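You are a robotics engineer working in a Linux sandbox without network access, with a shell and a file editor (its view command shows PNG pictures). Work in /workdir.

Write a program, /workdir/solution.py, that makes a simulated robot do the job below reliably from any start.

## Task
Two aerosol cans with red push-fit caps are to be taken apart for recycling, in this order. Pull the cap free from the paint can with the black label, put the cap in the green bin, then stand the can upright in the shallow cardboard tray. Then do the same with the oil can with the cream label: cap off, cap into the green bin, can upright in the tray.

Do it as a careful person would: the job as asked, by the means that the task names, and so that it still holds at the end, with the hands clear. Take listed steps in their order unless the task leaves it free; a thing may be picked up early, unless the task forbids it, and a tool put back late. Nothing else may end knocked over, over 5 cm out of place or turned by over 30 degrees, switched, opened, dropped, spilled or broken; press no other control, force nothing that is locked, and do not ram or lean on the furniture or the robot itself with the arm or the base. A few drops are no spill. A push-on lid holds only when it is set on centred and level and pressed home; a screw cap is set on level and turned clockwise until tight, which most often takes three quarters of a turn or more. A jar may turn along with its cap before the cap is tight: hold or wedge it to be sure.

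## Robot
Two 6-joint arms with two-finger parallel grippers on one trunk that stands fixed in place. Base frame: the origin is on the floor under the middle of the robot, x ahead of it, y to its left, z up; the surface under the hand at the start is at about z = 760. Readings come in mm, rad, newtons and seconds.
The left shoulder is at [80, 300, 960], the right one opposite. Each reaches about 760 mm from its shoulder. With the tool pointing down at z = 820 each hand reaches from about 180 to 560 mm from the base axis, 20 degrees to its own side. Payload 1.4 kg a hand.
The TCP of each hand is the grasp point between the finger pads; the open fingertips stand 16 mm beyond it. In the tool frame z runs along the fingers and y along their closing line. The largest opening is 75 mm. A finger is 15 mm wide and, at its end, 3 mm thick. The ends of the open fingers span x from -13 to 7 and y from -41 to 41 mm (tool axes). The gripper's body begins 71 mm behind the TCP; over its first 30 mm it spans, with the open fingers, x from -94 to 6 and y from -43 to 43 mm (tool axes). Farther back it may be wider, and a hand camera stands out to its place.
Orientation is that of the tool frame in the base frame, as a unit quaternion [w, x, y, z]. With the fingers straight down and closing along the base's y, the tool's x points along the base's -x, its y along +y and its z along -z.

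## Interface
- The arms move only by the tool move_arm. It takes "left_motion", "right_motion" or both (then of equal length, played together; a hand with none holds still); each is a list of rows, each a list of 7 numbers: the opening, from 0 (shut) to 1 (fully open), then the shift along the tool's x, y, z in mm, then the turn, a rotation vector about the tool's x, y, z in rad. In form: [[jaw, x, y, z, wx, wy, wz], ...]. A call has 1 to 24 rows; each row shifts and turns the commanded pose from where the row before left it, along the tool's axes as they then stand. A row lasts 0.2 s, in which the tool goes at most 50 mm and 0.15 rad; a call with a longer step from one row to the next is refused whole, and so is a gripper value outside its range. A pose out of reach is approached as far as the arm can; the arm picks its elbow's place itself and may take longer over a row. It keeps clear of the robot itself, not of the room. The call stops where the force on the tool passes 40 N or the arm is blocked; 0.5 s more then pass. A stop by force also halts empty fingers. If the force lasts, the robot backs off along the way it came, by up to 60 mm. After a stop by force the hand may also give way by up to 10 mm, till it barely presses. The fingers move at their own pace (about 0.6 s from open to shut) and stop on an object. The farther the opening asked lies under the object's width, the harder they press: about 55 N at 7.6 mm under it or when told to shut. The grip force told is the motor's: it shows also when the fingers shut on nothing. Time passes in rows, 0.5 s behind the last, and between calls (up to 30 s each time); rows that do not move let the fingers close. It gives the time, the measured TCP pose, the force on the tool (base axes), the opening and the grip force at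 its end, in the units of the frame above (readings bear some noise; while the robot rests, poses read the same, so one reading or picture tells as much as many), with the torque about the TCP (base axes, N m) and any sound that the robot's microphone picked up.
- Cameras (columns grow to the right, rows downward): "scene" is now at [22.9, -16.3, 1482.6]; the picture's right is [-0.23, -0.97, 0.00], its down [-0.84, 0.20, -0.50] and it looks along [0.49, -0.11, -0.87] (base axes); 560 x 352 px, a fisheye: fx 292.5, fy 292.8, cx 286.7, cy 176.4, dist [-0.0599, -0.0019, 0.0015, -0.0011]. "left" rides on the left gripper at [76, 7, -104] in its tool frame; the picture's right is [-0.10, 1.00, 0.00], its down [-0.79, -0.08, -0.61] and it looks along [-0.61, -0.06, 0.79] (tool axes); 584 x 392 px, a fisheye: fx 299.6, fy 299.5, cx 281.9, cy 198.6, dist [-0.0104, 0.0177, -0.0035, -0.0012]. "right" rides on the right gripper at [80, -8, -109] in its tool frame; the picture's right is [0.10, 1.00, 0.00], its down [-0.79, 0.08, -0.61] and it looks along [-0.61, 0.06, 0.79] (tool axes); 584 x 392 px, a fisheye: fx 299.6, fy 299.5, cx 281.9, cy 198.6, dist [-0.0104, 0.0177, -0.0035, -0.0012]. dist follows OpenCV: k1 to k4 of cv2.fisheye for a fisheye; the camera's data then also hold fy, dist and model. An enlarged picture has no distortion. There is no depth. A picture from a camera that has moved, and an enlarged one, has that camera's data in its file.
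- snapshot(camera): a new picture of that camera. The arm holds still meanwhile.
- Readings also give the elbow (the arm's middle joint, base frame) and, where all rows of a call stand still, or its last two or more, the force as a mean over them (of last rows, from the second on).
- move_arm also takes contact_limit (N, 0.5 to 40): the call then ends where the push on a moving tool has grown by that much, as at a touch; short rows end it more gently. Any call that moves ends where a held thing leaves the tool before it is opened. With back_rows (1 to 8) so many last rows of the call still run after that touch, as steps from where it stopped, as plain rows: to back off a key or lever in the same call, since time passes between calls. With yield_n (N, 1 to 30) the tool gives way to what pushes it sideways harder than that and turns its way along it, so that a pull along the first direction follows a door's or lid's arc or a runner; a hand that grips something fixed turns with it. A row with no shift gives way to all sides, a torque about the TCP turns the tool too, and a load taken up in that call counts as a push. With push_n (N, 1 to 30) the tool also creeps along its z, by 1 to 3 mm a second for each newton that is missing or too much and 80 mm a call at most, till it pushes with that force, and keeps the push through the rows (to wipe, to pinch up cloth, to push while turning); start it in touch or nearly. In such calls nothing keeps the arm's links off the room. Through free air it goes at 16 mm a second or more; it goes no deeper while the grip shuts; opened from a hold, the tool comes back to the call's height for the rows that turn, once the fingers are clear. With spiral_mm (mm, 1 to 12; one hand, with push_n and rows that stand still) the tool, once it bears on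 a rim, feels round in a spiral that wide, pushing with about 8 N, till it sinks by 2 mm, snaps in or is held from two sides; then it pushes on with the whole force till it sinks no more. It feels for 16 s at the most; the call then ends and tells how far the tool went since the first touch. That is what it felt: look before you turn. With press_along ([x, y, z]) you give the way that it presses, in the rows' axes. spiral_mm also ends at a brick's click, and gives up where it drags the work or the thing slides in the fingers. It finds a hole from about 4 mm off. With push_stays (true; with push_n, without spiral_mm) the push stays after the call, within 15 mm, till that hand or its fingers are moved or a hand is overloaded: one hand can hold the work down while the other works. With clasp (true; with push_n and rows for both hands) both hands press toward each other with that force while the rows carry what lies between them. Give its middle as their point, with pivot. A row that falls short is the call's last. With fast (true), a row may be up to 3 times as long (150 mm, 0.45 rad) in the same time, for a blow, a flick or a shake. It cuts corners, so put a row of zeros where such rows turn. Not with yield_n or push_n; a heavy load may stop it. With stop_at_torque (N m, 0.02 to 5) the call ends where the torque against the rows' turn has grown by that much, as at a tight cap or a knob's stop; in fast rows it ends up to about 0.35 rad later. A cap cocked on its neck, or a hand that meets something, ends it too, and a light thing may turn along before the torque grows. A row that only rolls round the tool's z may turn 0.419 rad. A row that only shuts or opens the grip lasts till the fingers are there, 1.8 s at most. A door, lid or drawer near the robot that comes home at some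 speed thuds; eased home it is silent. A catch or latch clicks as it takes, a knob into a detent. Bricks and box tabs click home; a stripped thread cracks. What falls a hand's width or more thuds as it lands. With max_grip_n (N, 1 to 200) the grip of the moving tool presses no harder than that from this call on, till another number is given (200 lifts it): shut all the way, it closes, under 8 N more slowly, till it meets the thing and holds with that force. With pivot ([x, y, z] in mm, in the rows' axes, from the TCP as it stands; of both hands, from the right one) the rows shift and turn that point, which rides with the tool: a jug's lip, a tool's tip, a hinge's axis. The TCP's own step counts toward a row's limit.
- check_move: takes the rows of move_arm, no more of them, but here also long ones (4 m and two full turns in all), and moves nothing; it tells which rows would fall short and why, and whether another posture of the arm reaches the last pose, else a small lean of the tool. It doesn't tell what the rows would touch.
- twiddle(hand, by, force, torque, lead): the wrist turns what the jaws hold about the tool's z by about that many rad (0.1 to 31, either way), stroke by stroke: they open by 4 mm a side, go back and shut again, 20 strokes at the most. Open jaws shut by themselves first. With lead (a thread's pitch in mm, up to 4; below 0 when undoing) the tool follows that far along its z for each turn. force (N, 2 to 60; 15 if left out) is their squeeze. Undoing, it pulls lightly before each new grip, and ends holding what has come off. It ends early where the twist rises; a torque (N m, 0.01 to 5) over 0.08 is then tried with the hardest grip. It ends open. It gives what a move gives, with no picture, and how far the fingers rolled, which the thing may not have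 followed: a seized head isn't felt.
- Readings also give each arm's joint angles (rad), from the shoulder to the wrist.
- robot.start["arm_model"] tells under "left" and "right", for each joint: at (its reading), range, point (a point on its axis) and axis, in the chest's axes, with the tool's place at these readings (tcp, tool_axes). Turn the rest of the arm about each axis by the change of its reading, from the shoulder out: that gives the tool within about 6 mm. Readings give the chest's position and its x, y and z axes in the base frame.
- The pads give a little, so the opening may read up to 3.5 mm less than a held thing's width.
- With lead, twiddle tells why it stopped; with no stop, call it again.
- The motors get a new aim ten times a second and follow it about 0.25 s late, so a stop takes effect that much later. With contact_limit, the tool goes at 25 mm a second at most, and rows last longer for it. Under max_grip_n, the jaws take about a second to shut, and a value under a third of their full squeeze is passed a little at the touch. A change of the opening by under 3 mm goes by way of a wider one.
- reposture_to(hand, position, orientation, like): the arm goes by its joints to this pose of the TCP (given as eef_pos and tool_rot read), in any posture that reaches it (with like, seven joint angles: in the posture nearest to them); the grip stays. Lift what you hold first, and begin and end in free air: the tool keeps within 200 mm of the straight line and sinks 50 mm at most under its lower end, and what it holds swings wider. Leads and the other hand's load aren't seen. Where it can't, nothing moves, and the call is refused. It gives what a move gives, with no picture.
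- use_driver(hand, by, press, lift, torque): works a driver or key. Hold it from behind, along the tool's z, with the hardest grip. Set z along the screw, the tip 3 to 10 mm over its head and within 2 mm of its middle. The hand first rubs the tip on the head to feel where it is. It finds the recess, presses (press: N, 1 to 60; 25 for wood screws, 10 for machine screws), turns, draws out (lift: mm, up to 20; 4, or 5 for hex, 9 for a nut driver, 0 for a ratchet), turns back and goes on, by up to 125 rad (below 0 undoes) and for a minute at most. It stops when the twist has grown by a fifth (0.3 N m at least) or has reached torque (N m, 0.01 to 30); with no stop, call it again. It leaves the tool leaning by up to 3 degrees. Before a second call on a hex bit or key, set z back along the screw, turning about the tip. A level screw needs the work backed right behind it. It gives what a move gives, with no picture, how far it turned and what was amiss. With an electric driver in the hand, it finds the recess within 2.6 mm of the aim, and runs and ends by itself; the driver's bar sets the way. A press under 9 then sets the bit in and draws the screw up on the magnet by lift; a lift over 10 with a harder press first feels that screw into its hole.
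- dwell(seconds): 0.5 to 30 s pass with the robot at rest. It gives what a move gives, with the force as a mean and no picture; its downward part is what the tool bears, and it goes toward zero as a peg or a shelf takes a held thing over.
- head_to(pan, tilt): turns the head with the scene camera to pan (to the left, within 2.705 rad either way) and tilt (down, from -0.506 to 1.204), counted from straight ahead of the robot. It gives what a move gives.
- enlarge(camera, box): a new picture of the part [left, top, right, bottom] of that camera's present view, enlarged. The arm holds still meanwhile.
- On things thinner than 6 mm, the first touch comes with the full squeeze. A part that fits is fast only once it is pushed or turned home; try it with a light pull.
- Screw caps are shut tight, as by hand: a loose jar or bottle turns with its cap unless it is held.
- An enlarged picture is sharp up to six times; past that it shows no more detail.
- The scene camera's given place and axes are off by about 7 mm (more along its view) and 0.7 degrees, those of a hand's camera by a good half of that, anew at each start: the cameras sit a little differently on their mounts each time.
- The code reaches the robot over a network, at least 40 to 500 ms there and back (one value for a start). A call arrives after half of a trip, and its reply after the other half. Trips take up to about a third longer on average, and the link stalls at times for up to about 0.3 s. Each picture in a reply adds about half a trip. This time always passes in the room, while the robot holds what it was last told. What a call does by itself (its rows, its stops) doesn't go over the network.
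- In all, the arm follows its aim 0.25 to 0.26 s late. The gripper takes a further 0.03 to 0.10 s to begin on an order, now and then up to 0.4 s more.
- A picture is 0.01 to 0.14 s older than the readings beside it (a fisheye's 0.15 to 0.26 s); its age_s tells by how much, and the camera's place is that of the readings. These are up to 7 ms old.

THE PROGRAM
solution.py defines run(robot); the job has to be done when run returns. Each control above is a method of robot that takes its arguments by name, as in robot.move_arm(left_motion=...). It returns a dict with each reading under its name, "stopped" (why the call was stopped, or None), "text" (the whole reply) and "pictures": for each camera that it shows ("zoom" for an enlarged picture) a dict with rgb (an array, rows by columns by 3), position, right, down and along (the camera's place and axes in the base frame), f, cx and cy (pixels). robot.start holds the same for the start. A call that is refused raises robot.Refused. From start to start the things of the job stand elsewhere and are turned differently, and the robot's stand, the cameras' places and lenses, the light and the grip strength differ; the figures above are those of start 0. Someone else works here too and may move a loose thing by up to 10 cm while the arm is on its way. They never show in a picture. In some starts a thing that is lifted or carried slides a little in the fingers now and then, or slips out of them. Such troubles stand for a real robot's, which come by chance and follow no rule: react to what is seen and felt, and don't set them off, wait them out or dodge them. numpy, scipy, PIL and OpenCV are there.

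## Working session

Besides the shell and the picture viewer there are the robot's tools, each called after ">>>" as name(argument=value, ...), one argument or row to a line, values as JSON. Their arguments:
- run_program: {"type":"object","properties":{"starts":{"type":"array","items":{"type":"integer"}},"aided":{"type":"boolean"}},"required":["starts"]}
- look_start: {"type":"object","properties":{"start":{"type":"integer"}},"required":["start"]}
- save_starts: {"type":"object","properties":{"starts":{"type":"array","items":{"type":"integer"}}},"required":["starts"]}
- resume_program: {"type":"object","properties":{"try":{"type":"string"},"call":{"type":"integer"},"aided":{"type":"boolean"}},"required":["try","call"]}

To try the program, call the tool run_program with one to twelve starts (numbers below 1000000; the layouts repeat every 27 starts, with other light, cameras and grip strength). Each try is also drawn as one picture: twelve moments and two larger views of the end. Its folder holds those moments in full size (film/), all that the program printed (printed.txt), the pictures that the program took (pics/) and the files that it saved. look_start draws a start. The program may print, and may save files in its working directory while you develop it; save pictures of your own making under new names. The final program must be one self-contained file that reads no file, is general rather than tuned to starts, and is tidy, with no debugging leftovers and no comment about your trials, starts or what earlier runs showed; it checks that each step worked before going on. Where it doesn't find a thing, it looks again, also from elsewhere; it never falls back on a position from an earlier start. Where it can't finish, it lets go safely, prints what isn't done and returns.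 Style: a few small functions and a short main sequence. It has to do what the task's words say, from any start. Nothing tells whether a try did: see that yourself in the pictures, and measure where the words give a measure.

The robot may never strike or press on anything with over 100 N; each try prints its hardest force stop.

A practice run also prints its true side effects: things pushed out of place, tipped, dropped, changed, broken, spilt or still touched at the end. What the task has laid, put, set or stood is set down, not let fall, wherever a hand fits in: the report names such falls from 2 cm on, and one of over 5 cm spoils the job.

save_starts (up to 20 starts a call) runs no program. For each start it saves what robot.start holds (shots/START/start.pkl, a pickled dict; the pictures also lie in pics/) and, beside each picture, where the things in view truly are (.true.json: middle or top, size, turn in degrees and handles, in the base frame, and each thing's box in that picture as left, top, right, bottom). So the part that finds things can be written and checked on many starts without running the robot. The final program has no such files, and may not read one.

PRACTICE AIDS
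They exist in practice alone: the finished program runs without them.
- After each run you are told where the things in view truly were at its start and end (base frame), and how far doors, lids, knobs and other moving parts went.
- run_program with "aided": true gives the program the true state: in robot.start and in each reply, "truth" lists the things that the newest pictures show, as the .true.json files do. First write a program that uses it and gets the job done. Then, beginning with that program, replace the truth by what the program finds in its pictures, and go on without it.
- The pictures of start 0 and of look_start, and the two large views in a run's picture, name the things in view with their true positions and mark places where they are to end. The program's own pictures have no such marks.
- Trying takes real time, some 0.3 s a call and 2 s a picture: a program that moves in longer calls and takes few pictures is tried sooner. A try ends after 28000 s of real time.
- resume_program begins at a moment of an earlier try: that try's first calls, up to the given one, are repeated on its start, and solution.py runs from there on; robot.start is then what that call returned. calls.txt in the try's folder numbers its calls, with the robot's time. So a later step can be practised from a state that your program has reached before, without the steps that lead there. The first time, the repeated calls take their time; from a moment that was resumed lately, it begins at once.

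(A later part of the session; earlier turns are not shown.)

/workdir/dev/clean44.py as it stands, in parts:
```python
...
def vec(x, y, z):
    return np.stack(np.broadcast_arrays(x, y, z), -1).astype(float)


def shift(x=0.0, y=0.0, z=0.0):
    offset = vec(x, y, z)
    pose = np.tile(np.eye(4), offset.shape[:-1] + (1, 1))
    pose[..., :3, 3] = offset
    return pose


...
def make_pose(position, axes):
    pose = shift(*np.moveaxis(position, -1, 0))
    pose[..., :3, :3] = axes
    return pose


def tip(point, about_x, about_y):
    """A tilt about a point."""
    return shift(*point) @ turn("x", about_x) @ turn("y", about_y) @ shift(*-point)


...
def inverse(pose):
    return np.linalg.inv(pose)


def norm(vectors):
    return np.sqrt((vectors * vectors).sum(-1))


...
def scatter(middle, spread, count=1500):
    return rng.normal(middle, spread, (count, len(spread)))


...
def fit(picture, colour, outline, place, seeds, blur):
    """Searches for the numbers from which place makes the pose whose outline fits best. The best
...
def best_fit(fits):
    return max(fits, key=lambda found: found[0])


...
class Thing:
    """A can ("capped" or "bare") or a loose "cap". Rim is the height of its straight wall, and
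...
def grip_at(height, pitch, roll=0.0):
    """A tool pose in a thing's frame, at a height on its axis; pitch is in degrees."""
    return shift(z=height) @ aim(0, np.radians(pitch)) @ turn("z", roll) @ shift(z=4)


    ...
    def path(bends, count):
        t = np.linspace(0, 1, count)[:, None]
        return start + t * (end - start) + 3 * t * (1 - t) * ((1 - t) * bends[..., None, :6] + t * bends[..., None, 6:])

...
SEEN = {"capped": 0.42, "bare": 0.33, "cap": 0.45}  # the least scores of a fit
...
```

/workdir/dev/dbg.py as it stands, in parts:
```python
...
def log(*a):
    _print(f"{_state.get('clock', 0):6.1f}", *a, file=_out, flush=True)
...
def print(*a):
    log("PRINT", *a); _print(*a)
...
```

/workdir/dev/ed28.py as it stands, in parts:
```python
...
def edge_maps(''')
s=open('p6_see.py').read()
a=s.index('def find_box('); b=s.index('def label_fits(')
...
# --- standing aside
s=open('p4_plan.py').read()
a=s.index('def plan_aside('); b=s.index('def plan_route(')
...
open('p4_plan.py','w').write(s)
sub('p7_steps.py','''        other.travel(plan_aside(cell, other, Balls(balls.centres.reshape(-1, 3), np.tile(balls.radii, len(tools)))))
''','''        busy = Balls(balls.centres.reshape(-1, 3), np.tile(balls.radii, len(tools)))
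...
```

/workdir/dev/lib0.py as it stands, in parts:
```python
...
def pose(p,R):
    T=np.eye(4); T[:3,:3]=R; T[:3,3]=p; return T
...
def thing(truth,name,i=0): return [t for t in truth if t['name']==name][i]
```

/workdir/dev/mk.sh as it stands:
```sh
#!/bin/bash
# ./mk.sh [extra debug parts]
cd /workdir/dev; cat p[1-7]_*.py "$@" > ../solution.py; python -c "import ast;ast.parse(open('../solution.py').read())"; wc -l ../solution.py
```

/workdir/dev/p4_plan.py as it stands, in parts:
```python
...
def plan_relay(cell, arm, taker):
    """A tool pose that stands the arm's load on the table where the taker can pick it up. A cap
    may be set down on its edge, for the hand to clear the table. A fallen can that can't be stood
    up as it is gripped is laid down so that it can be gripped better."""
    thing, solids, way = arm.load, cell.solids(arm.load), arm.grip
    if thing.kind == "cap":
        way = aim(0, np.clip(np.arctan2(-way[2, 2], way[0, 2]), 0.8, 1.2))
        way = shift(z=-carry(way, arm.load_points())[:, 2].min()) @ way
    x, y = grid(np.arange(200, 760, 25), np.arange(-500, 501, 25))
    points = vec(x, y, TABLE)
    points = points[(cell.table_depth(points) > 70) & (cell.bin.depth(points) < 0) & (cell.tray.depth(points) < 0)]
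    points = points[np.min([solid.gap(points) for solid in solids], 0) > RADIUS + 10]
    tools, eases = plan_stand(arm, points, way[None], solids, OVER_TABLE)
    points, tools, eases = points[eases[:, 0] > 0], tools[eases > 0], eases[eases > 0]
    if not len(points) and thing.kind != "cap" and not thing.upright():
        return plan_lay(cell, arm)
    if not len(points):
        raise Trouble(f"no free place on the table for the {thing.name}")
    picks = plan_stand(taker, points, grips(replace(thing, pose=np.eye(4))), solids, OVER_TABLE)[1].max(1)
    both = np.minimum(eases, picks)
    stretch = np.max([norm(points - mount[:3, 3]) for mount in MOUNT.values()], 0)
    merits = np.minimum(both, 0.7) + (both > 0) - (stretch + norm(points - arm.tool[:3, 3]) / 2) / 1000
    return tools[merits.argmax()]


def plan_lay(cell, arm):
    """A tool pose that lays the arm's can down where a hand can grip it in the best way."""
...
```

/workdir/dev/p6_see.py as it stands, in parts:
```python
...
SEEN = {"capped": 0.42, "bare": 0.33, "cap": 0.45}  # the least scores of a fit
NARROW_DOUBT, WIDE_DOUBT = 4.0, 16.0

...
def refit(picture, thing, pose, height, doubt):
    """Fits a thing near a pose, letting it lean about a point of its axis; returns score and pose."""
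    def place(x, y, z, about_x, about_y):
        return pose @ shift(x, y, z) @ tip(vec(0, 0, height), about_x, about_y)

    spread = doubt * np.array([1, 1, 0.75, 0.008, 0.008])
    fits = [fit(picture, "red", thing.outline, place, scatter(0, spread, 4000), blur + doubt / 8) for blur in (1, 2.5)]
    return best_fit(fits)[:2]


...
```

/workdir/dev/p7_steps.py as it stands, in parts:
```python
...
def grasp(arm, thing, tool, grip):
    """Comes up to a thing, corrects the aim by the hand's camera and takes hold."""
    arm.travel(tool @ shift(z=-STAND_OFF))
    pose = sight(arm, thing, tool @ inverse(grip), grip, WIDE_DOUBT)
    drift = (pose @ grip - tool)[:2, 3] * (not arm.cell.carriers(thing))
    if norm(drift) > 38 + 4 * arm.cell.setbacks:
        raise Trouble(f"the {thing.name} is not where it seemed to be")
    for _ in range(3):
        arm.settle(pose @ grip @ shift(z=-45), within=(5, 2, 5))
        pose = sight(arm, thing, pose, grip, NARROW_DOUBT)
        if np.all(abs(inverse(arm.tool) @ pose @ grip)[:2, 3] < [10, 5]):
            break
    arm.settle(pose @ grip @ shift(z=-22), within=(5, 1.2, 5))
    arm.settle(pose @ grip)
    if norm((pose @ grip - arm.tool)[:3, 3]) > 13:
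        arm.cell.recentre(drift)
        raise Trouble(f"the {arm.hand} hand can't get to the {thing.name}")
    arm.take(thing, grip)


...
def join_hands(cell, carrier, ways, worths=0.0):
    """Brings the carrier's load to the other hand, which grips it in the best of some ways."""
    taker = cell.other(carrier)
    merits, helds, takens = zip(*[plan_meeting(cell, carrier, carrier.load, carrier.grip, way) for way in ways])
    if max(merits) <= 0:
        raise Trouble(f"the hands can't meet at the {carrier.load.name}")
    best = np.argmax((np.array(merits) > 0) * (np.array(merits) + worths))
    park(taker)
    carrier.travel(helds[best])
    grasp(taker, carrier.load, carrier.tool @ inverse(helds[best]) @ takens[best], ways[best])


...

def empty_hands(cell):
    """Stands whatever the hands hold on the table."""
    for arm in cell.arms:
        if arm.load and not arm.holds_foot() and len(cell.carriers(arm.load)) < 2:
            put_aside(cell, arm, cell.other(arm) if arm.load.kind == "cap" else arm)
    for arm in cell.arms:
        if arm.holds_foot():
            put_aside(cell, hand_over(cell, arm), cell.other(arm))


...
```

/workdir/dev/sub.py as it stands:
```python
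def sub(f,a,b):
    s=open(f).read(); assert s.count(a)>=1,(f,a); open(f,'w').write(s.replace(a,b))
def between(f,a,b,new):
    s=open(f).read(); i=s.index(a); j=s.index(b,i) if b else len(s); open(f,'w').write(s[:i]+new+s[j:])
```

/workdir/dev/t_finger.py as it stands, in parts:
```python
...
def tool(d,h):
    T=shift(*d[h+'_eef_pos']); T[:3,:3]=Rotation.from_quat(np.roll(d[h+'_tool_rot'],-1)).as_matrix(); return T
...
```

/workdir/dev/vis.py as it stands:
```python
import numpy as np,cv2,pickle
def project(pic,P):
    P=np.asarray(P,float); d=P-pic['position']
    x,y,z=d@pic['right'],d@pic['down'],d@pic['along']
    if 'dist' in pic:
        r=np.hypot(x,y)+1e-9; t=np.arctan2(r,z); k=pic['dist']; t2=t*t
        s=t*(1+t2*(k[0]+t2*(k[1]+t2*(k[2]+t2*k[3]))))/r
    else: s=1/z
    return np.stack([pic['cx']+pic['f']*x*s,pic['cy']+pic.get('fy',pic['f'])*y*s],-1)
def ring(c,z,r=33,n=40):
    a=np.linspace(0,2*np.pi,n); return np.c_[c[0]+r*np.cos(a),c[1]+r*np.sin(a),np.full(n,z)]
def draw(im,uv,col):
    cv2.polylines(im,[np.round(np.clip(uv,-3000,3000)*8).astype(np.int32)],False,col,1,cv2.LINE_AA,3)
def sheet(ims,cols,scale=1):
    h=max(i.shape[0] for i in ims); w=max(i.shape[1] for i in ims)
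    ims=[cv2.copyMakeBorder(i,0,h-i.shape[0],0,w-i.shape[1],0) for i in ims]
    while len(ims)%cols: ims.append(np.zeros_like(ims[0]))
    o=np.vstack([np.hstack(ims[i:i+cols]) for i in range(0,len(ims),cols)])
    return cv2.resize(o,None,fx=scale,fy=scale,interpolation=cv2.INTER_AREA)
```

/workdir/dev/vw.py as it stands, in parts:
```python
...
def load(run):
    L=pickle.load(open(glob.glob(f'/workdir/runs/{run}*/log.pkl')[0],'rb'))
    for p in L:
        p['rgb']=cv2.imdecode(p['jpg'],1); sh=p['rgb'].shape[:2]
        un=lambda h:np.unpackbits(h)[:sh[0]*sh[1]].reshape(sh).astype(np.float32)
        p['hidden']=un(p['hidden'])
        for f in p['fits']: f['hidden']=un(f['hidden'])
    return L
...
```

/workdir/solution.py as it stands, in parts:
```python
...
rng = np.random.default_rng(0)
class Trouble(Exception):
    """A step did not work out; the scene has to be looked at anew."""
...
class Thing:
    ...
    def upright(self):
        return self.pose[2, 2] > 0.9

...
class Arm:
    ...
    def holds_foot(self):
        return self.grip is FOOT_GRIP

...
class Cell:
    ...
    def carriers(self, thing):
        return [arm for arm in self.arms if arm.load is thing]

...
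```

```bash
cd /workdir/dev; cat > t_s4.py <<'EOF'
import sys,json,pickle; sys.path.insert(0,'/workdir/dev')
import numpy as np, cv2
from PIL import Image
import clean44 as S
def pic(n):
    d='/workdir/runs/044_start3265/pics/'+n
    p=json.load(open(d+'.json')); p={k:(np.array(v) if isinstance(v,list) else v) for k,v in p.items()}
    p['rgb']=np.array(Image.open(d+'.png').convert('RGB')); p['hidden']=np.zeros(p['rgb'].shape[:2],np.float32); return p
th=S.Thing("oil can","bare",130,162,False)
cam=np.eye(4); A=np.array([[-0.10,1,0],[-0.79,-0.08,-0.61],[-0.61,-0.06,0.79]]); u,_,v=np.linalg.svd(A); cam[:3,:3]=(u@v).T; cam[:3,3]=[76,7,-104]
def refit(picture, thing, pose, height, doubt, ang):
    def place(x, y, z, about_x, about_y):
        return pose @ S.shift(x, y, z) @ S.tip(S.vec(0, 0, height), about_x, about_y)
    spread = np.array([doubt, doubt, .75*doubt, ang, ang])
    fits = [S.fit(picture, "red", thing.outline, place, S.scatter(0, spread, 4000), blur + doubt / 8) for blur in (1, 2.5)]
    return S.best_fit(fits)
np.set_printoptions(precision=1,suppress=True)
for n in ['172_left','186_left','200_left','256_left','297_left','330_left']:
    p=pic(n); C=S.make_pose(p['position'],np.stack([p['right'],p['down'],p['along']],1)); tool=C@S.inverse(cam)
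    grip=S.grip_at(110,15); pose=tool@S.shift(z=105)@S.inverse(grip)
    print(n,'expected middle',(pose@S.shift(z=81))[:3,3].round(),pose[:3,2].round(2))
    for d,a in ((16,.128),(24,.128),(32,.128),(32,.256)):
        print('  ',d,a,[(round(float(s),2),(x*[1,1,1,57,57]).round().tolist()) for s,_,x in (refit(p,th,pose,109,d,a) for _ in range(3))])
EOF
python t_s4.py
```

```text
172_left expected middle [ 580.   78. 1089.] [-0. -0.  1.]
   16 0.128 [(0.22, [18.0, 11.0, -37.0, -4.0, -0.0]), (0.27, [28.0, 10.0, -36.0, -6.0, -3.0]), (0.17, [12.0, -0.0, -26.0, 1.0, -2.0])]
   24 0.128 [(0.32, [37.0, 9.0, -35.0, -7.0, -6.0]), (0.32, [40.0, 9.0, -35.0, -7.0, -6.0]), (0.31, [38.0, 9.0, -35.0, -7.0, -6.0])]
   32 0.128 [(0.32, [39.0, 9.0, -35.0, -6.0, -6.0]), (0.32, [39.0, 9.0, -35.0, -7.0, -6.0]), (0.32, [39.0, 9.0, -35.0, -7.0, -6.0])]
   32 0.256 [(0.32, [40.0, 9.0, -35.0, -7.0, -6.0]), (0.31, [38.0, 9.0, -35.0, -8.0, -6.0]), (0.31, [36.0, 9.0, -35.0, -8.0, -6.0])]
186_left expected middle [ 590.   81. 1078.] [-0.   0.1  1. ]
   16 0.128 [(0.19, [-13.0, -12.0, -10.0, -6.0, -7.0]), (0.19, [-12.0, -12.0, -10.0, -6.0, -6.0]), (0.19, [-13.0, -12.0, -9.0, -6.0, -7.0])]
   24 0.128 [(0.32, [28.0, 12.0, -39.0, -7.0, -5.0]), (0.32, [29.0, 12.0, -39.0, -6.0, -5.0]), (0.34, [26.0, 12.0, -40.0, -7.0, -4.0])]
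   32 0.128 [(0.32, [32.0, 12.0, -39.0, -7.0, -5.0]), (0.32, [31.0, 12.0, -39.0, -7.0, -5.0]), (0.32, [30.0, 12.0, -39.0, -7.0, -5.0])]
   32 0.256 [(0.32, [31.0, 12.0, -39.0, -7.0, -6.0]), (0.32, [32.0, 12.0, -39.0, -7.0, -6.0]), (0.32, [29.0, 12.0, -39.0, -7.0, -5.0])]
200_left expected middle [ 594.   88. 1075.] [0.  0.1 1. ]
   16 0.128 [(0.29, [34.0, 14.0, -37.0, -3.0, -4.0]), (0.19, [17.0, -19.0, -3.0, -7.0, -7.0]), (0.34, [32.0, 12.0, -39.0, -7.0, -6.0])]
   24 0.128 [(0.34, [33.0, 12.0, -38.0, -7.0, -6.0]), (0.34, [31.0, 12.0, -38.0, -7.0, -6.0]), (0.35, [31.0, 12.0, -39.0, -7.0, -5.0])]
   32 0.128 [(0.35, [31.0, 12.0, -38.0, -7.0, -6.0]), (0.35, [31.0, 12.0, -39.0, -7.0, -5.0]), (0.35, [32.0, 12.0, -39.0, -7.0, -5.0])]
   32 0.256 [(0.33, [28.0, 12.0, -39.0, -7.0, -5.0]), (0.33, [31.0, 12.0, -38.0, -7.0, -5.0]), (0.33, [34.0, 12.0, -38.0, -7.0, -7.0])]
256_left expected middle [ 444.  255. 1107.] [-0. -0.  1.]
   16 0.128 [(0.14, [25.0, -0.0, -16.0, 2.0, 2.0]), (0.14, [24.0, -0.0, -16.0, 2.0, 3.0]), (0.14, [24.0, -0.0, -17.0, 3.0, 3.0])]
   24 0.128 [(0.29, [36.0, 1.0, -44.0, -4.0, -4.0]), (0.3, [32.0, 1.0, -45.0, -6.0, -5.0]), (0.34, [30.0, -0.0, -46.0, -8.0, -3.0])]
   32 0.128 [(0.35, [32.0, -0.0, -46.0, -8.0, -4.0]), (0.35, [30.0, -0.0, -46.0, -8.0, -3.0]), (0.33, [32.0, 0.0, -45.0, -7.0, -5.0])]
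   32 0.256 [(0.35, [32.0, -0.0, -46.0, -8.0, -4.0]), (0.35, [32.0, -0.0, -46.0, -8.0, -4.0]), (0.34, [30.0, -0.0, -45.0, -8.0, -5.0])]
297_left expected middle [ 440.  251. 1081.] [-0. -0.  1.]
   16 0.128 [(0.18, [15.0, -28.0, -6.0, -7.0, -6.0]), (0.15, [28.0, 1.0, -14.0, 3.0, 3.0]), (0.15, [28.0, 1.0, -14.0, 3.0, 3.0])]
   24 0.128 [(0.36, [30.0, 1.0, -42.0, -8.0, -4.0]), (0.35, [32.0, 0.0, -42.0, -8.0, -4.0]), (0.36, [31.0, 1.0, -42.0, -8.0, -4.0])]
   32 0.128 [(0.35, [31.0, 1.0, -42.0, -8.0, -4.0]), (0.36, [31.0, 1.0, -42.0, -8.0, -4.0]), (0.34, [30.0, 1.0, -42.0, -8.0, -4.0])]
   32 0.256 [(0.36, [30.0, 1.0, -42.0, -8.0, -4.0]), (0.34, [33.0, 1.0, -42.0, -8.0, -5.0]), (0.36, [31.0, 1.0, -42.0, -8.0, -4.0])]
330_left expected middle [ 488.  182. 1114.] [-0.  0.  1.]
   16 0.128 [(0.15, [-14.0, -13.0, -10.0, -7.0, -6.0]), (0.19, [1.0, -36.0, -12.0, -8.0, 6.0]), (0.16, [13.0, -20.0, -5.0, -7.0, -6.0])]
   24 0.128 [(0.28, [21.0, 11.0, -40.0, -4.0, 1.0]), (0.34, [30.0, 9.0, -40.0, -8.0, -5.0]), (0.34, [30.0, 9.0, -40.0, -7.0, -6.0])]
   32 0.128 [(0.34, [30.0, 9.0, -40.0, -8.0, -5.0]), (0.33, [30.0, 9.0, -40.0, -7.0, -6.0]), (0.33, [30.0, 9.0, -40.0, -7.0, -5.0])]
   32 0.256 [(0.31, [33.0, 9.0, -39.0, -9.0, -7.0]), (0.33, [31.0, 9.0, -40.0, -7.0, -6.0]), (0.33, [31.0, 9.0, -40.0, -8.0, -5.0])]
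```

```bash
cd /workdir/dev; cat > t_s5.py <<'EOF'
import sys,pickle,glob; sys.path.insert(0,'/workdir/dev')
import numpy as np, cv2
import clean44 as S
from vw import load
rows=pickle.load(open('held.pkl','rb'))[sys.argv[1]]
def refit(picture, thing, pose, height, doubt, ang):
    def place(x, y, z, about_x, about_y):
        return pose @ S.shift(x, y, z) @ S.tip(S.vec(0, 0, height), about_x, about_y)
    spread = np.array([doubt, doubt, .75*doubt, ang, ang])
    return S.best_fit([S.fit(picture, "red", thing.outline, place, S.scatter(0, spread, 4000), blur + doubt / 8) for blur in (1, 2.5)])
r=np.random.default_rng(1); res={}
rows=[x for x in rows if x[0][:3] in ('026','028','029','041')][:60]
for run,i,score,num in rows:
    try: p=load(run)[int(i)]
    except Exception as e: continue
    f=max([f for f in p['fits'] if 'can' in f['name']],key=lambda f:f['score'])
    oil='oil' in f['name']; kind=sys.argv[1]
    th=S.Thing('c',kind,130 if oil else 147,(162 if oil else 179) if kind=='bare' else (176 if oil else 199),not oil)
    h=29 if kind=='capped' else 110 if oil else 118
    pic=dict(p,hidden=f['hidden']); ref=(f['pose']@S.shift(z=h))[:3,3]
    d=r.normal(size=3); d*=55/np.linalg.norm(d)
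    start=S.make_pose(ref+d,f['start'][:3,:3])@S.shift(z=-h)
    least=S.SEEN[kind]*.82
    for key in ((16,.128),(32,.128),(32,.256)):
        s,pose,_=refit(pic,th,start,h,*key); err=np.linalg.norm((pose@S.shift(z=h))[:3,3]-ref)
        res.setdefault(key,[]).append('miss' if s<least else 'ok' if err<15 else 'WRONG')
        if s>=least and err>=15: print(run,i,key,round(float(s),2),'ref',round(score,2),'err',err.round())
for k,v in res.items(): print(sys.argv[1],k,{x:v.count(x) for x in set(v)})
EOF
export OMP_NUM_THREADS=1 OPENBLAS_NUM_THREADS=1; (python t_s5.py bare > o0.txt 2>&1 &  python t_s5.py capped > o1.txt 2>&1; wait); cat o0.txt o1.txt
```

```text
026_start541 9 (16, 0.128) 0.44 ref 0.46 err 18.0
026_start541 9 (32, 0.256) 0.44 ref 0.46 err 19.0
026_start541 22 (32, 0.256) 0.36 ref 0.37 err 102.0
026_start546 9 (16, 0.128) 0.32 ref 0.62 err 51.0
026_start560 26 (16, 0.128) 0.3 ref 0.36 err 44.0
026_start560 26 (32, 0.256) 0.37 ref 0.36 err 56.0
026_start562 10 (16, 0.128) 0.51 ref 0.54 err 16.0
026_start563 9 (16, 0.128) 0.42 ref 0.5 err 26.0
026_start565 9 (16, 0.128) 0.47 ref 0.56 err 42.0
026_start566 9 (16, 0.128) 0.54 ref 0.61 err 30.0
026_start566 22 (16, 0.128) 0.32 ref 0.33 err 19.0
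028_start1088 9 (16, 0.128) 0.33 ref 0.59 err 46.0
028_start1088 21 (16, 0.128) 0.32 ref 0.44 err 27.0
041_start5400 9 (16, 0.128) 0.5 ref 0.68 err 43.0
041_start5404 9 (16, 0.128) 0.39 ref 0.56 err 23.0
041_start5405 9 (16, 0.128) 0.38 ref 0.56 err 73.0
041_start5407 9 (16, 0.128) 0.43 ref 0.51 err 50.0
041_start5407 21 (32, 0.256) 0.38 ref 0.36 err 29.0
041_start5409 9 (16, 0.128) 0.49 ref 0.62 err 34.0
041_start5409 21 (32, 0.256) 0.4 ref 0.39 err 17.0
041_start5411 9 (16, 0.128) 0.27 ref 0.54 err 26.0
041_start5412 9 (16, 0.128) 0.5 ref 0.53 err 25.0
041_start5412 21 (16, 0.128) 0.48 ref 0.5 err 24.0
bare (16, 0.128) {'WRONG': 18, 'miss': 14, 'ok': 21}
bare (32, 0.128) {'ok': 53}
bare (32, 0.256) {'WRONG': 5, 'ok': 48}
026_start541 18 (16, 0.128) 0.55 ref 0.51 err 28.0
026_start541 18 (32, 0.128) 0.54 ref 0.51 err 27.0
026_start541 18 (32, 0.256) 0.55 ref 0.51 err 29.0
026_start546 5 (16, 0.128) 0.46 ref 0.55 err 25.0
026_start554 17 (16, 0.128) 0.55 ref 0.53 err 33.0
026_start554 17 (32, 0.128) 0.55 ref 0.53 err 33.0
026_start554 17 (32, 0.256) 0.55 ref 0.53 err 32.0
026_start560 22 (32, 0.128) 0.5 ref 0.48 err 21.0
026_start560 22 (32, 0.256) 0.5 ref 0.48 err 24.0
026_start563 5 (16, 0.128) 0.52 ref 0.61 err 17.0
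028_start1088 5 (16, 0.128) 0.57 ref 0.62 err 18.0
028_start1091 17 (16, 0.128) 0.37 ref 0.45 err 36.0
041_start5400 5 (16, 0.128) 0.37 ref 0.63 err 15.0
041_start5400 17 (16, 0.128) 0.41 ref 0.49 err 58.0
041_start5400 17 (32, 0.128) 0.51 ref 0.49 err 30.0
041_start5400 17 (32, 0.256) 0.51 ref 0.49 err 32.0
041_start5403 10 (16, 0.128) 0.46 ref 0.56 err 74.0
041_start5407 5 (16, 0.128) 0.46 ref 0.47 err 25.0
041_start5407 17 (16, 0.128) 0.49 ref 0.5 err 26.0
041_start5409 17 (32, 0.256) 0.45 ref 0.45 err 38.0
041_start5411 5 (16, 0.128) 0.49 ref 0.59 err 20.0
041_start5413 17 (16, 0.128) 0.42 ref 0.54 err 21.0
041_start5415 5 (16, 0.128) 0.43 ref 0.61 err 20.0
041_start5416 5 (16, 0.128) 0.48 ref 0.54 err 25.0
capped (16, 0.128) {'WRONG': 15, 'ok': 35, 'miss': 5}
capped (32, 0.128) {'WRONG': 4, 'ok': 50, 'miss': 1}
capped (32, 0.256) {'WRONG': 5, 'ok': 49, 'miss': 1}
```

```bash
cd /workdir/dev; cat > t_s6.py <<'EOF'
import sys,pickle,glob; sys.path.insert(0,'/workdir/dev')
import numpy as np, cv2
import clean44 as S
from vw import load
np.set_printoptions(precision=0,suppress=True)
def refit(picture, thing, pose, height, doubt):
    def place(x, y, z, about_x, about_y):
        return pose @ S.shift(x, y, z) @ S.tip(S.vec(0, 0, height), about_x, about_y)
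    ang=min(doubt,16)*.008
    spread = np.array([doubt, doubt, .75*doubt, ang, ang])
    return S.best_fit([S.fit(picture, "red", thing.outline, place, S.scatter(0, spread, 4000), blur + doubt / 8) for blur in (1, 2.5)])
runs=sorted(d.split('/')[-2] for d in glob.glob('/workdir/runs/0[24][16]*/log.pkl') if d.split('/')[-2][:3] in('026','041'))
n=0
for run in runs[int(sys.argv[1])::2]:
    L=load(run); prev=False
    for i,p in enumerate(L):
        fs=[f for f in p['fits'] if 'can/' in f['name']]
        if p['camera'] not in('left','right') or not fs: prev=False; continue
        f=max(fs,key=lambda f:f['score']); oil='oil' in f['name']; kind=f['name'].split('/')[1]
        th=S.Thing('c',kind,130 if oil else 147,(162 if oil else 179) if kind=='bare' else (176 if oil else 199),not oil)
        tool=p['tools'][p['camera']]; loc=S.inverse(f['start'])@tool
        back=45 if prev else 105; h=(loc@S.shift(z=back))[2,3]
        s,pose,_=refit(dict(p,hidden=f['hidden']),th,fs[0]['start'],h,16 if prev else 32)
        d=(S.inverse(tool)@pose@S.shift(z=h))[:3,3]-(S.inverse(tool)@f['pose']@S.shift(z=h))[:3,3]; n+=1
        if s>f['score']+.015 and np.linalg.norm(d)>6: print(run,i,'second' if prev else 'first',f['name'],'h',round(h),'was',round(f['score'],2),'wide',round(float(s),2),d,flush=True)
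        prev=True
print('n',n)
EOF
export OMP_NUM_THREADS=1 OPENBLAS_NUM_THREADS=1; (python t_s6.py 0 > o0.txt 2>&1 &  python t_s6.py 1 > o1.txt 2>&1; wait); cat o0.txt o1.txt
```

```text
026_start541 19 second oil can/capped h 22 was 0.51 wide 0.53 [ 5. -2. -7.]
026_start546 18 second oil can/capped h 33 was 0.43 wide 0.48 [ 9.  2. -9.]
026_start560 10 second paint can/bare h 118 was 0.4 wide 0.44 [-5. -2.  9.]
026_start563 10 second paint can/bare h 120 was 0.45 wide 0.55 [ 9.  1. -7.]
041_start5404 18 second oil can/capped h 29 was 0.51 wide 0.57 [ 9. -2. -8.]
041_start5412 10 second paint can/bare h 119 was 0.5 wide 0.53 [-4. -1.  6.]
n 164
026_start558 18 second oil can/capped h 33 was 0.46 wide 0.51 [ 8. -1. -5.]
026_start562 11 second paint can/bare h 119 was 0.46 wide 0.55 [-10.  -1.   1.]
026_start562 12 second paint can/bare h 115 was 0.45 wide 0.54 [ 5.  1. -4.]
041_start5409 22 second oil can/bare h 110 was 0.27 wide 0.33 [-18.  -7.   5.]
041_start5409 23 second oil can/bare h 106 was 0.29 wide 0.32 [-17.   2.  16.]
041_start5413 18 second oil can/capped h 29 was 0.5 wide 0.58 [ 9. -2. -8.]
041_start5413 22 second oil can/bare h 111 was 0.32 wide 0.34 [-5. -1.  5.]
n 149
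```

```bash
cd /workdir/dev; cat > ed46.py <<'EOF'
from sub import *
sub('p6_see.py','NARROW_DOUBT, WIDE_DOUBT = 4.0, 16.0','NARROW_DOUBT, WIDE_DOUBT = (4.0,), (16.0, 32.0)  # the spreads with which a thing is sought near a pose')
sub('p6_see.py','''def refit(picture, thing, pose, height, doubt):''','''def refit(picture, thing, pose, height, doubts):''')
sub('p6_see.py','''    spread = doubt * np.array([1, 1, 0.75, 0.008, 0.008])
    fits = [fit(picture, "red", thing.outline, place, scatter(0, spread, 4000), blur + doubt / 8) for blur in (1, 2.5)]
    return best_fit(fits)[:2]
''','''    lean = 0.008 * min(doubts)
    return best_fit([fit(picture, "red", thing.outline, place,
                         scatter(0, [doubt, doubt, 0.75 * doubt, lean, lean], 4000), blur + doubt / 8)
                     for doubt in doubts for blur in (1, 2.5)])[:2]
''')
sub('p7_steps.py','''    best = np.argmax((np.array(merits) > 0) * (np.array(merits) + worths))
''','''    luck = rng.uniform(1, 1 + 0.06 * cell.setbacks, len(ways))
    best = np.argmax((np.array(merits) > 0) * (np.array(merits) + worths) * luck)
''')
sub('p7_steps.py','''    """Brings the carrier's load to the other hand, which grips it in the best of some ways."""''','''    """Brings the carrier's load to the other hand, which grips it in the best of some ways. After
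    setbacks the choice varies."""''')
sub('p7_steps.py','''def empty_hands(cell):
    """Stands whatever the hands hold on the table."""
    for arm in cell.arms:
        if arm.load and not arm.holds_foot() and len(cell.carriers(arm.load)) < 2:
''','''def empty_hands(cell, upright=True):
    """Sets whatever the hands hold on the table. A can that is held by its foot has to change
    hands if it is to stand upright."""
    for arm in cell.arms:
        if arm.load and not (upright and arm.holds_foot()) and len(cell.carriers(arm.load)) < 2:
''')
sub('p7_steps.py','''    for _ in range(3):
        try:
            empty_hands(cell)
''','''    for upright in (True, True, False, False):
        try:
            empty_hands(cell, upright)
''')
sub('p4_plan.py','''    if not len(points) and thing.kind != "cap" and not thing.upright():
        return plan_lay(cell, arm)
''','''    if arm.holds_foot() or (not len(points) and thing.kind != "cap" and not thing.upright()):
        return plan_lay(cell, arm)
''')
sub('p4_plan.py','''    may be set down on its edge, for the hand to clear the table. A fallen can that can't be stood
    up as it is gripped is laid down so that it can be gripped better."""''','''    may be set down on its edge, for the hand to clear the table. A can that can't be stood up as
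    it is gripped is laid down so that it can be gripped better."""''')
EOF
python ed46.py; cat > x_nohand.py <<'EOF'

_join = join_hands
def join_hands(cell, carrier, ways, worths=0.0):
    if carrier.load.kind == "bare": raise Trouble("forced")
    return _join(cell, carrier, ways, worths)
_stock = take_stock
def take_stock(cell):
    if cell.setbacks < 2: _stock(cell)
EOF
./mk.sh dbg.py x_nohand.py; python -m pyflakes ../solution.py; grep -n "WIDE_DOUBT\|NARROW_DOUBT" p*.py
```

```text
1614 ../solution.py
p6_see.py:10:NARROW_DOUBT, WIDE_DOUBT = (4.0,), (16.0, 32.0)  # the spreads with which a thing is sought near a pose
p6_see.py:101:    score, seen = refit(close, thing, pose, thing.height / 2, NARROW_DOUBT)
p6_see.py:199:    for spread in (doubt, WIDE_DOUBT):
p7_steps.py:8:    pose = sight(arm, thing, tool @ inverse(grip), grip, WIDE_DOUBT)
p7_steps.py:14:        pose = sight(arm, thing, pose, grip, NARROW_DOUBT)
python3.13: No module named pyflakes
```

>>> run_program(
  starts=[3265,3241],
  aided=true,
)

```text
start 3265: the program ran to its end; ended at 196 s after 72 calls; force stops 0; side effects: spray paint tipped; picture: runs/046_start3265/film.png
truly, at the start (base frame, mm): spray can middle [480.0, -367.0, 849.0], turned -45.0 degrees; lid middle [480.0, -367.0, 933.0], turned -45.0 degrees; bin green top [443.0, -50.0, 764.0], turned 0.0 degrees; small cardboard tray middle [787.0, -52.0, 796.0], turned -24.0 degrees; penetrating oil can middle [556.0, 281.0, 841.0], turned 95.0 degrees; lid middle [556.0, 281.0, 913.0], turned 95.0 degrees; parts bin middle [443.0, -50.0, 822.0], turned 0.0 degrees
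truly, at the end (base frame, mm): spray can middle [428.0, 257.0, 793.0], turned -180.0 degrees; lid middle [446.0, -1.0, 796.0], turned -110.0 degrees; bin green top [444.0, -49.0, 764.0], turned 0.0 degrees; small cardboard tray middle [787.0, -52.0, 796.0], turned -24.0 degrees; penetrating oil can middle [556.0, 281.0, 841.0], turned 95.0 degrees; lid middle [556.0, 281.0, 913.0], turned 95.0 degrees; parts bin middle [444.0, -49.0, 822.0], turned 0.0 degrees
forced
forced
forced
forced
forced
forced
forced
forced
forced
forced
forced
forced
forced
forced
Not done: the paint can is not in the tray, the oil can is not in the tray, the oil can's cap is not in the green bin

start 3241: the program ran to its end; ended at 157 s after 63 calls; force stops 0; side effects: spray paint is still touched; picture: runs/046_start3241/film.png
truly, at the start (base frame, mm): spray can middle [233.0, -194.0, 849.0], turned -91.0 degrees; lid middle [233.0, -194.0, 933.0], turned -91.0 degrees; bin green top [412.0, -82.0, 764.0], turned 122.0 degrees; small cardboard tray middle [664.0, -359.0, 796.0], turned 67.0 degrees; penetrating oil can middle [663.0, 193.0, 841.0], turned -82.0 degrees; lid middle [663.0, 193.0, 913.0], turned -82.0 degrees; parts bin middle [412.0, -82.0, 822.0], turned 122.0 degrees
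truly, at the end (base frame, mm): spray can middle [578.0, 26.0, 1036.0], turned -125.0 degrees; lid middle [436.0, -30.0, 790.0], turned 127.0 degrees; bin green top [412.0, -82.0, 764.0], turned 122.0 degrees; small cardboard tray middle [664.0, -359.0, 796.0], turned 67.0 degrees; penetrating oil can middle [663.0, 193.0, 841.0], turned -82.0 degrees; lid middle [663.0, 193.0, 913.0], turned -82.0 degrees; parts bin middle [412.0, -82.0, 822.0], turned 122.0 degrees
forced
forced
forced
forced
forced
forced
forced
forced
forced
forced
forced
forced
forced
forced
no free place on the table for the paint can
no free place on the table for the paint can
Not done: the paint can is not in the tray, the oil can is not in the tray, the oil can's cap is not in the green bin
```

View /workdir/runs/046_start3241/film.png

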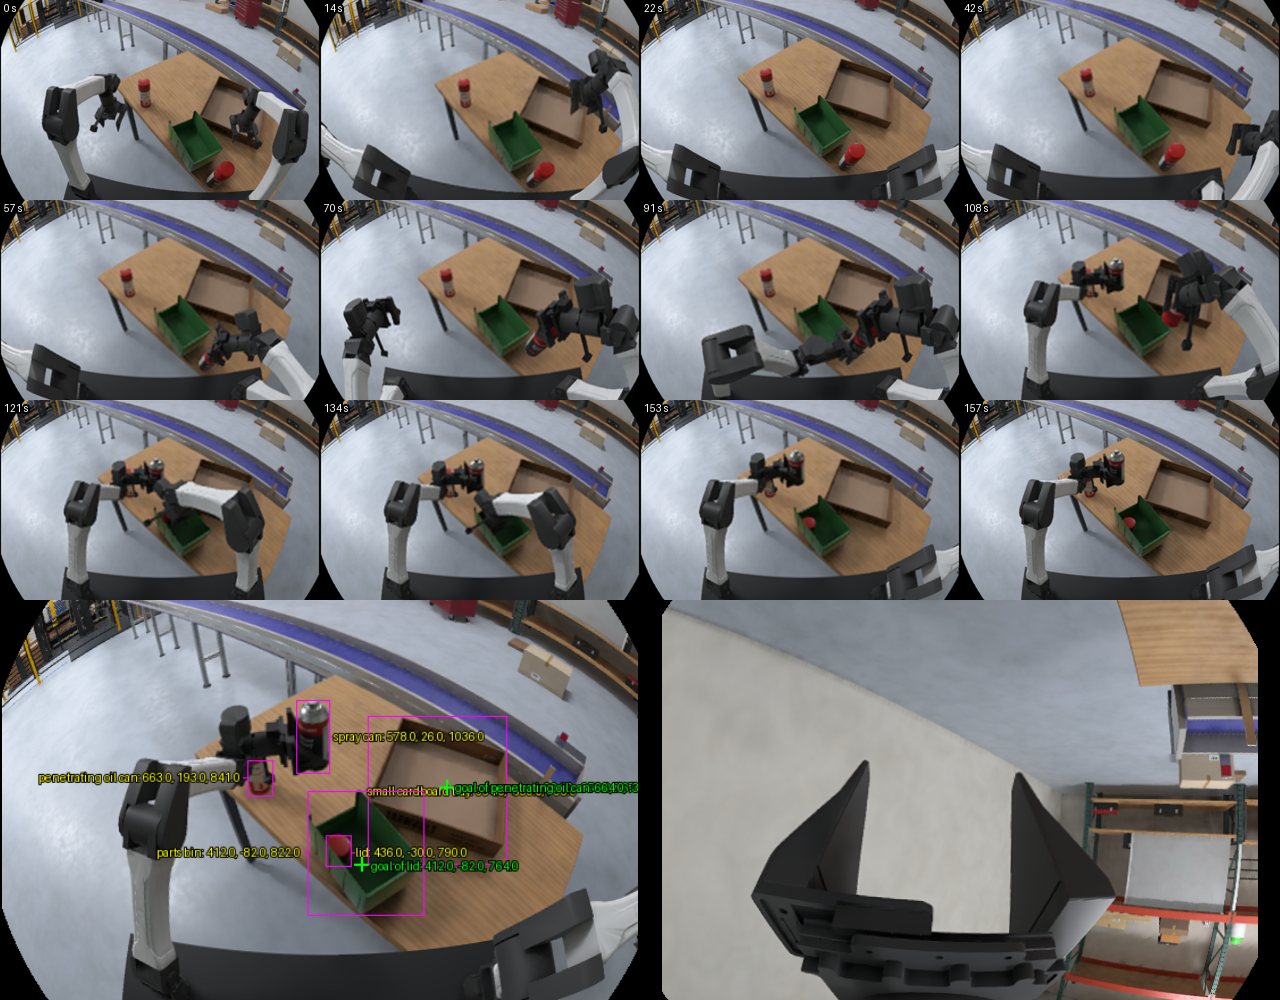

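```bash
cd /workdir/dev; sed -n 1,60p t_fake.py; tail -22 ../runs/046_start3265/out.txt | cut -c1-130
```

```text
import glob,sys,time,pickle,json
exec(''.join(open(f).read() for f in sorted(glob.glob('p[1-7]_*.py'))))
np.set_printoptions(precision=2,suppress=True,linewidth=200)
def layout(s):
    th={}
    for c in('scene','left','right'): th.update({t['name']:t for t in json.load(open(f'../shots/{s}/pics/000_{c}.true.json'))['things']})
    d=pickle.load(open(f'../shots/{s}/start.pkl','rb')); p=dict(d['pictures']['scene']); p['position']=np.array(p['position']); p['hidden']=np.zeros(p['rgb'].shape[:2],np.float32)
    return d,p,th
class Fake:
    class Refused(Exception): pass
    def __init__(s,d):
        s.start=d; s.T={h:make_pose(np.array(d[h+'_eef_pos']),Rotation.from_quat(np.roll(d[h+'_tool_rot'],-1)).as_matrix()) for h in SIDE}; s.o={h:75 for h in SIDE}; s.n=0; s.worst=9
    def reply(s):
        r=dict(stopped=None,text='')
        for h in SIDE: r.update({h+'_eef_pos':s.T[h][:3,3].copy(),h+'_tool_rot':np.roll(Rotation.from_matrix(s.T[h][:3,:3]).as_quat(),1),h+'_opening':s.o[h]})
        return r
    def dwell(s,**k): return s.reply()
    def move_arm(s,**k):
        for h in SIDE:
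            rows=k.get(h+'_motion',[]); assert len(rows)<=24
            for r in rows:
                assert norm(np.array(r[1:4]))<=50 and norm(np.array(r[4:]))<=.15,r
                s.T[h]=s.T[h]@make_pose(np.array(r[1:4]),Rotation.from_rotvec(r[4:]).as_matrix()); s.o[h]=75 if r[0] else 65; s.n+=1
                s.worst=min(s.worst,slack(posture_of(h,s.T[h])))
        return s.reply()
def desc(arm,T): c=posture_of(arm.hand,T); return f"{arm.hand[0]}{np.degrees(np.arcsin(-T[2,2])):.0f}".replace('  ',' ')
def survey(cell):
    for a in cell.arms: park(a)
    if cell.table is None:
        b,t=TH.get('parts bin'),TH['small cardboard tray']
        tb=on_level(P,patches(P,'brown')[0],TABLE); cell.table=ConvexHull(tb[:,:2]).equations
        _fb(cell,P,cell.bin,True); cell.tray.pose=standing(*t['centre'][:2],np.radians(t['yaw']))
        if b: OUT.append(f"yaw {(np.degrees(np.arctan2(*cell.bin.pose[1::-1,0]))-b['yaw'])%360:.0f}")
        for (can,_),n in zip(cell.jobs,('spray can','penetrating oil can')): can.pose=standing(*TH[n]['centre'][:2])
sight=lambda arm,thing,pose,grip,doubt:pose
sight_bin=lambda cell,arm:np.eye(4)
def sight_cap(cell,arm,cap): return standing(*cap.middle()[:2])
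cap_between_fingers=lambda *a:False
Arm.look=lambda s:None
look_round=lambda *a:P
_fb=find_box
CAN_WEIGHT=PULL=0
def find_box(*a,**k): return True
def weigh(*a): pass
def set_down(arm,goal): arm.glide([goal]); arm.let_go()
def wrap(name,f):
    g=globals()[name]
    def h(*a,**k):
        r=g(*a,**k); OUT.append(f(r,*a)); assert len(OUT)<32,OUT; return r
    globals()[name]=h
wrap('pick_up',lambda r,c,t,*a:f"|pick {desc(r,r.tool)}")
wrap('grasp',lambda r,a,t,tool,g:f"m{a.hand[0]}{np.degrees(np.arcsin(-g[2,2])):.0f}/z{t.pose[2,3]:.0f}/t{np.degrees(np.arccos(t.pose[2,2])):.0f}/td{a.cell.table_depth(t.pose[:3,3]):.0f}" if t.pose[2,3]>800 else '')
wrap('put_in_bin',lambda r,c,a,g:f"bin {desc(a,g)} x{(inverse(c.bin.pose)@g)[0,3]:.0f} sl{slack(posture_of(a.hand,g)):.1f}")
wrap('relay',lambda r,c,a,t:'RELAY')
wrap('stand',lambda r,a,g:f"stand {desc(a,g)} sl{slack(posture_of(a.hand,g)):.1f} in{min(a.cell.tray.depth(c.middle()) if c.kind=='bare' else 999 for c,_ in a.cell.jobs):.0f}")
_pr=plan_route
def plan_route(cell,arm,goal):
    try: r=_pr(cell,arm,goal)
    except Trouble:
        c=posture_of(arm.hand,arm.tool); OUT.append(f"[{desc(arm,arm.tool)} {c} {[int(clearance(arm.hand,c,[k])) for k in [*cell.solids(arm.load),*cell.other(arm).solids()]]} goal {clearance(arm.hand,posture_of(arm.hand,goal),cell.other(arm).solids()):.0f}]"); raise
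 158.2 hand_over left
 158.2 PRINT forced
 158.2 hand_over left
 158.2 PRINT forced
 158.2 put_aside left left
 168.9    mv l 18 [439.6 183.4 977. ] off [10.4  0.5 31. ] [-0.4 -6.6 -0.3] F [ 1. -1. -5.] op 64.8
 173.4    mv l 18 [405.4 233.1 956.4] off [17.6 -1.1 22.5] [ 0.  -5.6 -0.2] F [-4.  0. -6.] op 64.8
 177.9    mv l 18 [428.5 196.3 844.6] off [ 8.3 -1.9  6. ] [ 0.  -1.5  0.2] F [-4.  2. -3.] op 64.8
 177.9 stand left [430. 196. 791.]p90
 177.9 set_down left [430. 196. 791.]p90
 180.2    mv l 7 [433.8 195.  818.3] off [ 4.5 -1.4  2.3] [ 0.3 -1.1  0. ] F [-0.  1. -3.] op 64.8
 182.1    mv l 5 [429.2 195.  804.8] off [ 5.3 -0.9  3.5] [ 0.1 -1.1 -0.1] F [-1.  0. -2.] op 64.8
 183.7    mv l 4 [430.8 195.7 799.4] off [ 4.5 -1.1  1.9] [-0.1 -1.1 -0.4] F [-0.  0. -1.] op 64.8
 185.5    mv l 4 [429.3 195.7 791. ] off [ 5.2 -1.3  3.3] [-0.1 -1.  -0.2] F [-0.  0. -2.] op 64.8
 187.2    mv l 4 [429.6 195.8 787.5] off [ 5.6 -1.6 -0.2] [-0.1 -1.2 -0.1] F [-2.  0.  2.] op 64.8
 188.9    mv l 4 [431.1 194.9 784.3] off [ 4.5 -1.  -4. ] [-0.5 -0.9 -0.2] F [-0. -1.  1.] op 64.8
 190.7    mv l 4 [431.6 195.3 783.1] off [ 2.9 -0.8 -9.8] [-0.5 -0.6 -0.4] F [-4.  1.  5.] op 64.8
 192.3    mv l 4 [431.4 195.1 783.2] off [ 0.2  0.2 -3.1] [ 0.  0. -0.] F [-0. -1.  2.] op 64.8
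 193.6    mv l 1 [431.8 195.  783.2] off [-0.2  0.3 -3.1] [-0.   0.2  0. ] F [1. 1. 0.] op 75.1
 196.3    mv l 9 [429.1 195.4 881.3] off [ 2.  -0.5  6.9] [-0.1 -1.2 -0. ] F [ 0.  1. -2.] op 75.1
 196.3 PRINT Not done: the paint can is not in the tray, the oil can is not in the tray, the oil can's cap is not in the green bin
 196.3 cpu 30.172208963000003
```

```bash
cd /workdir/dev; ./mk.sh dbg.py
```

```text
1606 ../solution.py
```

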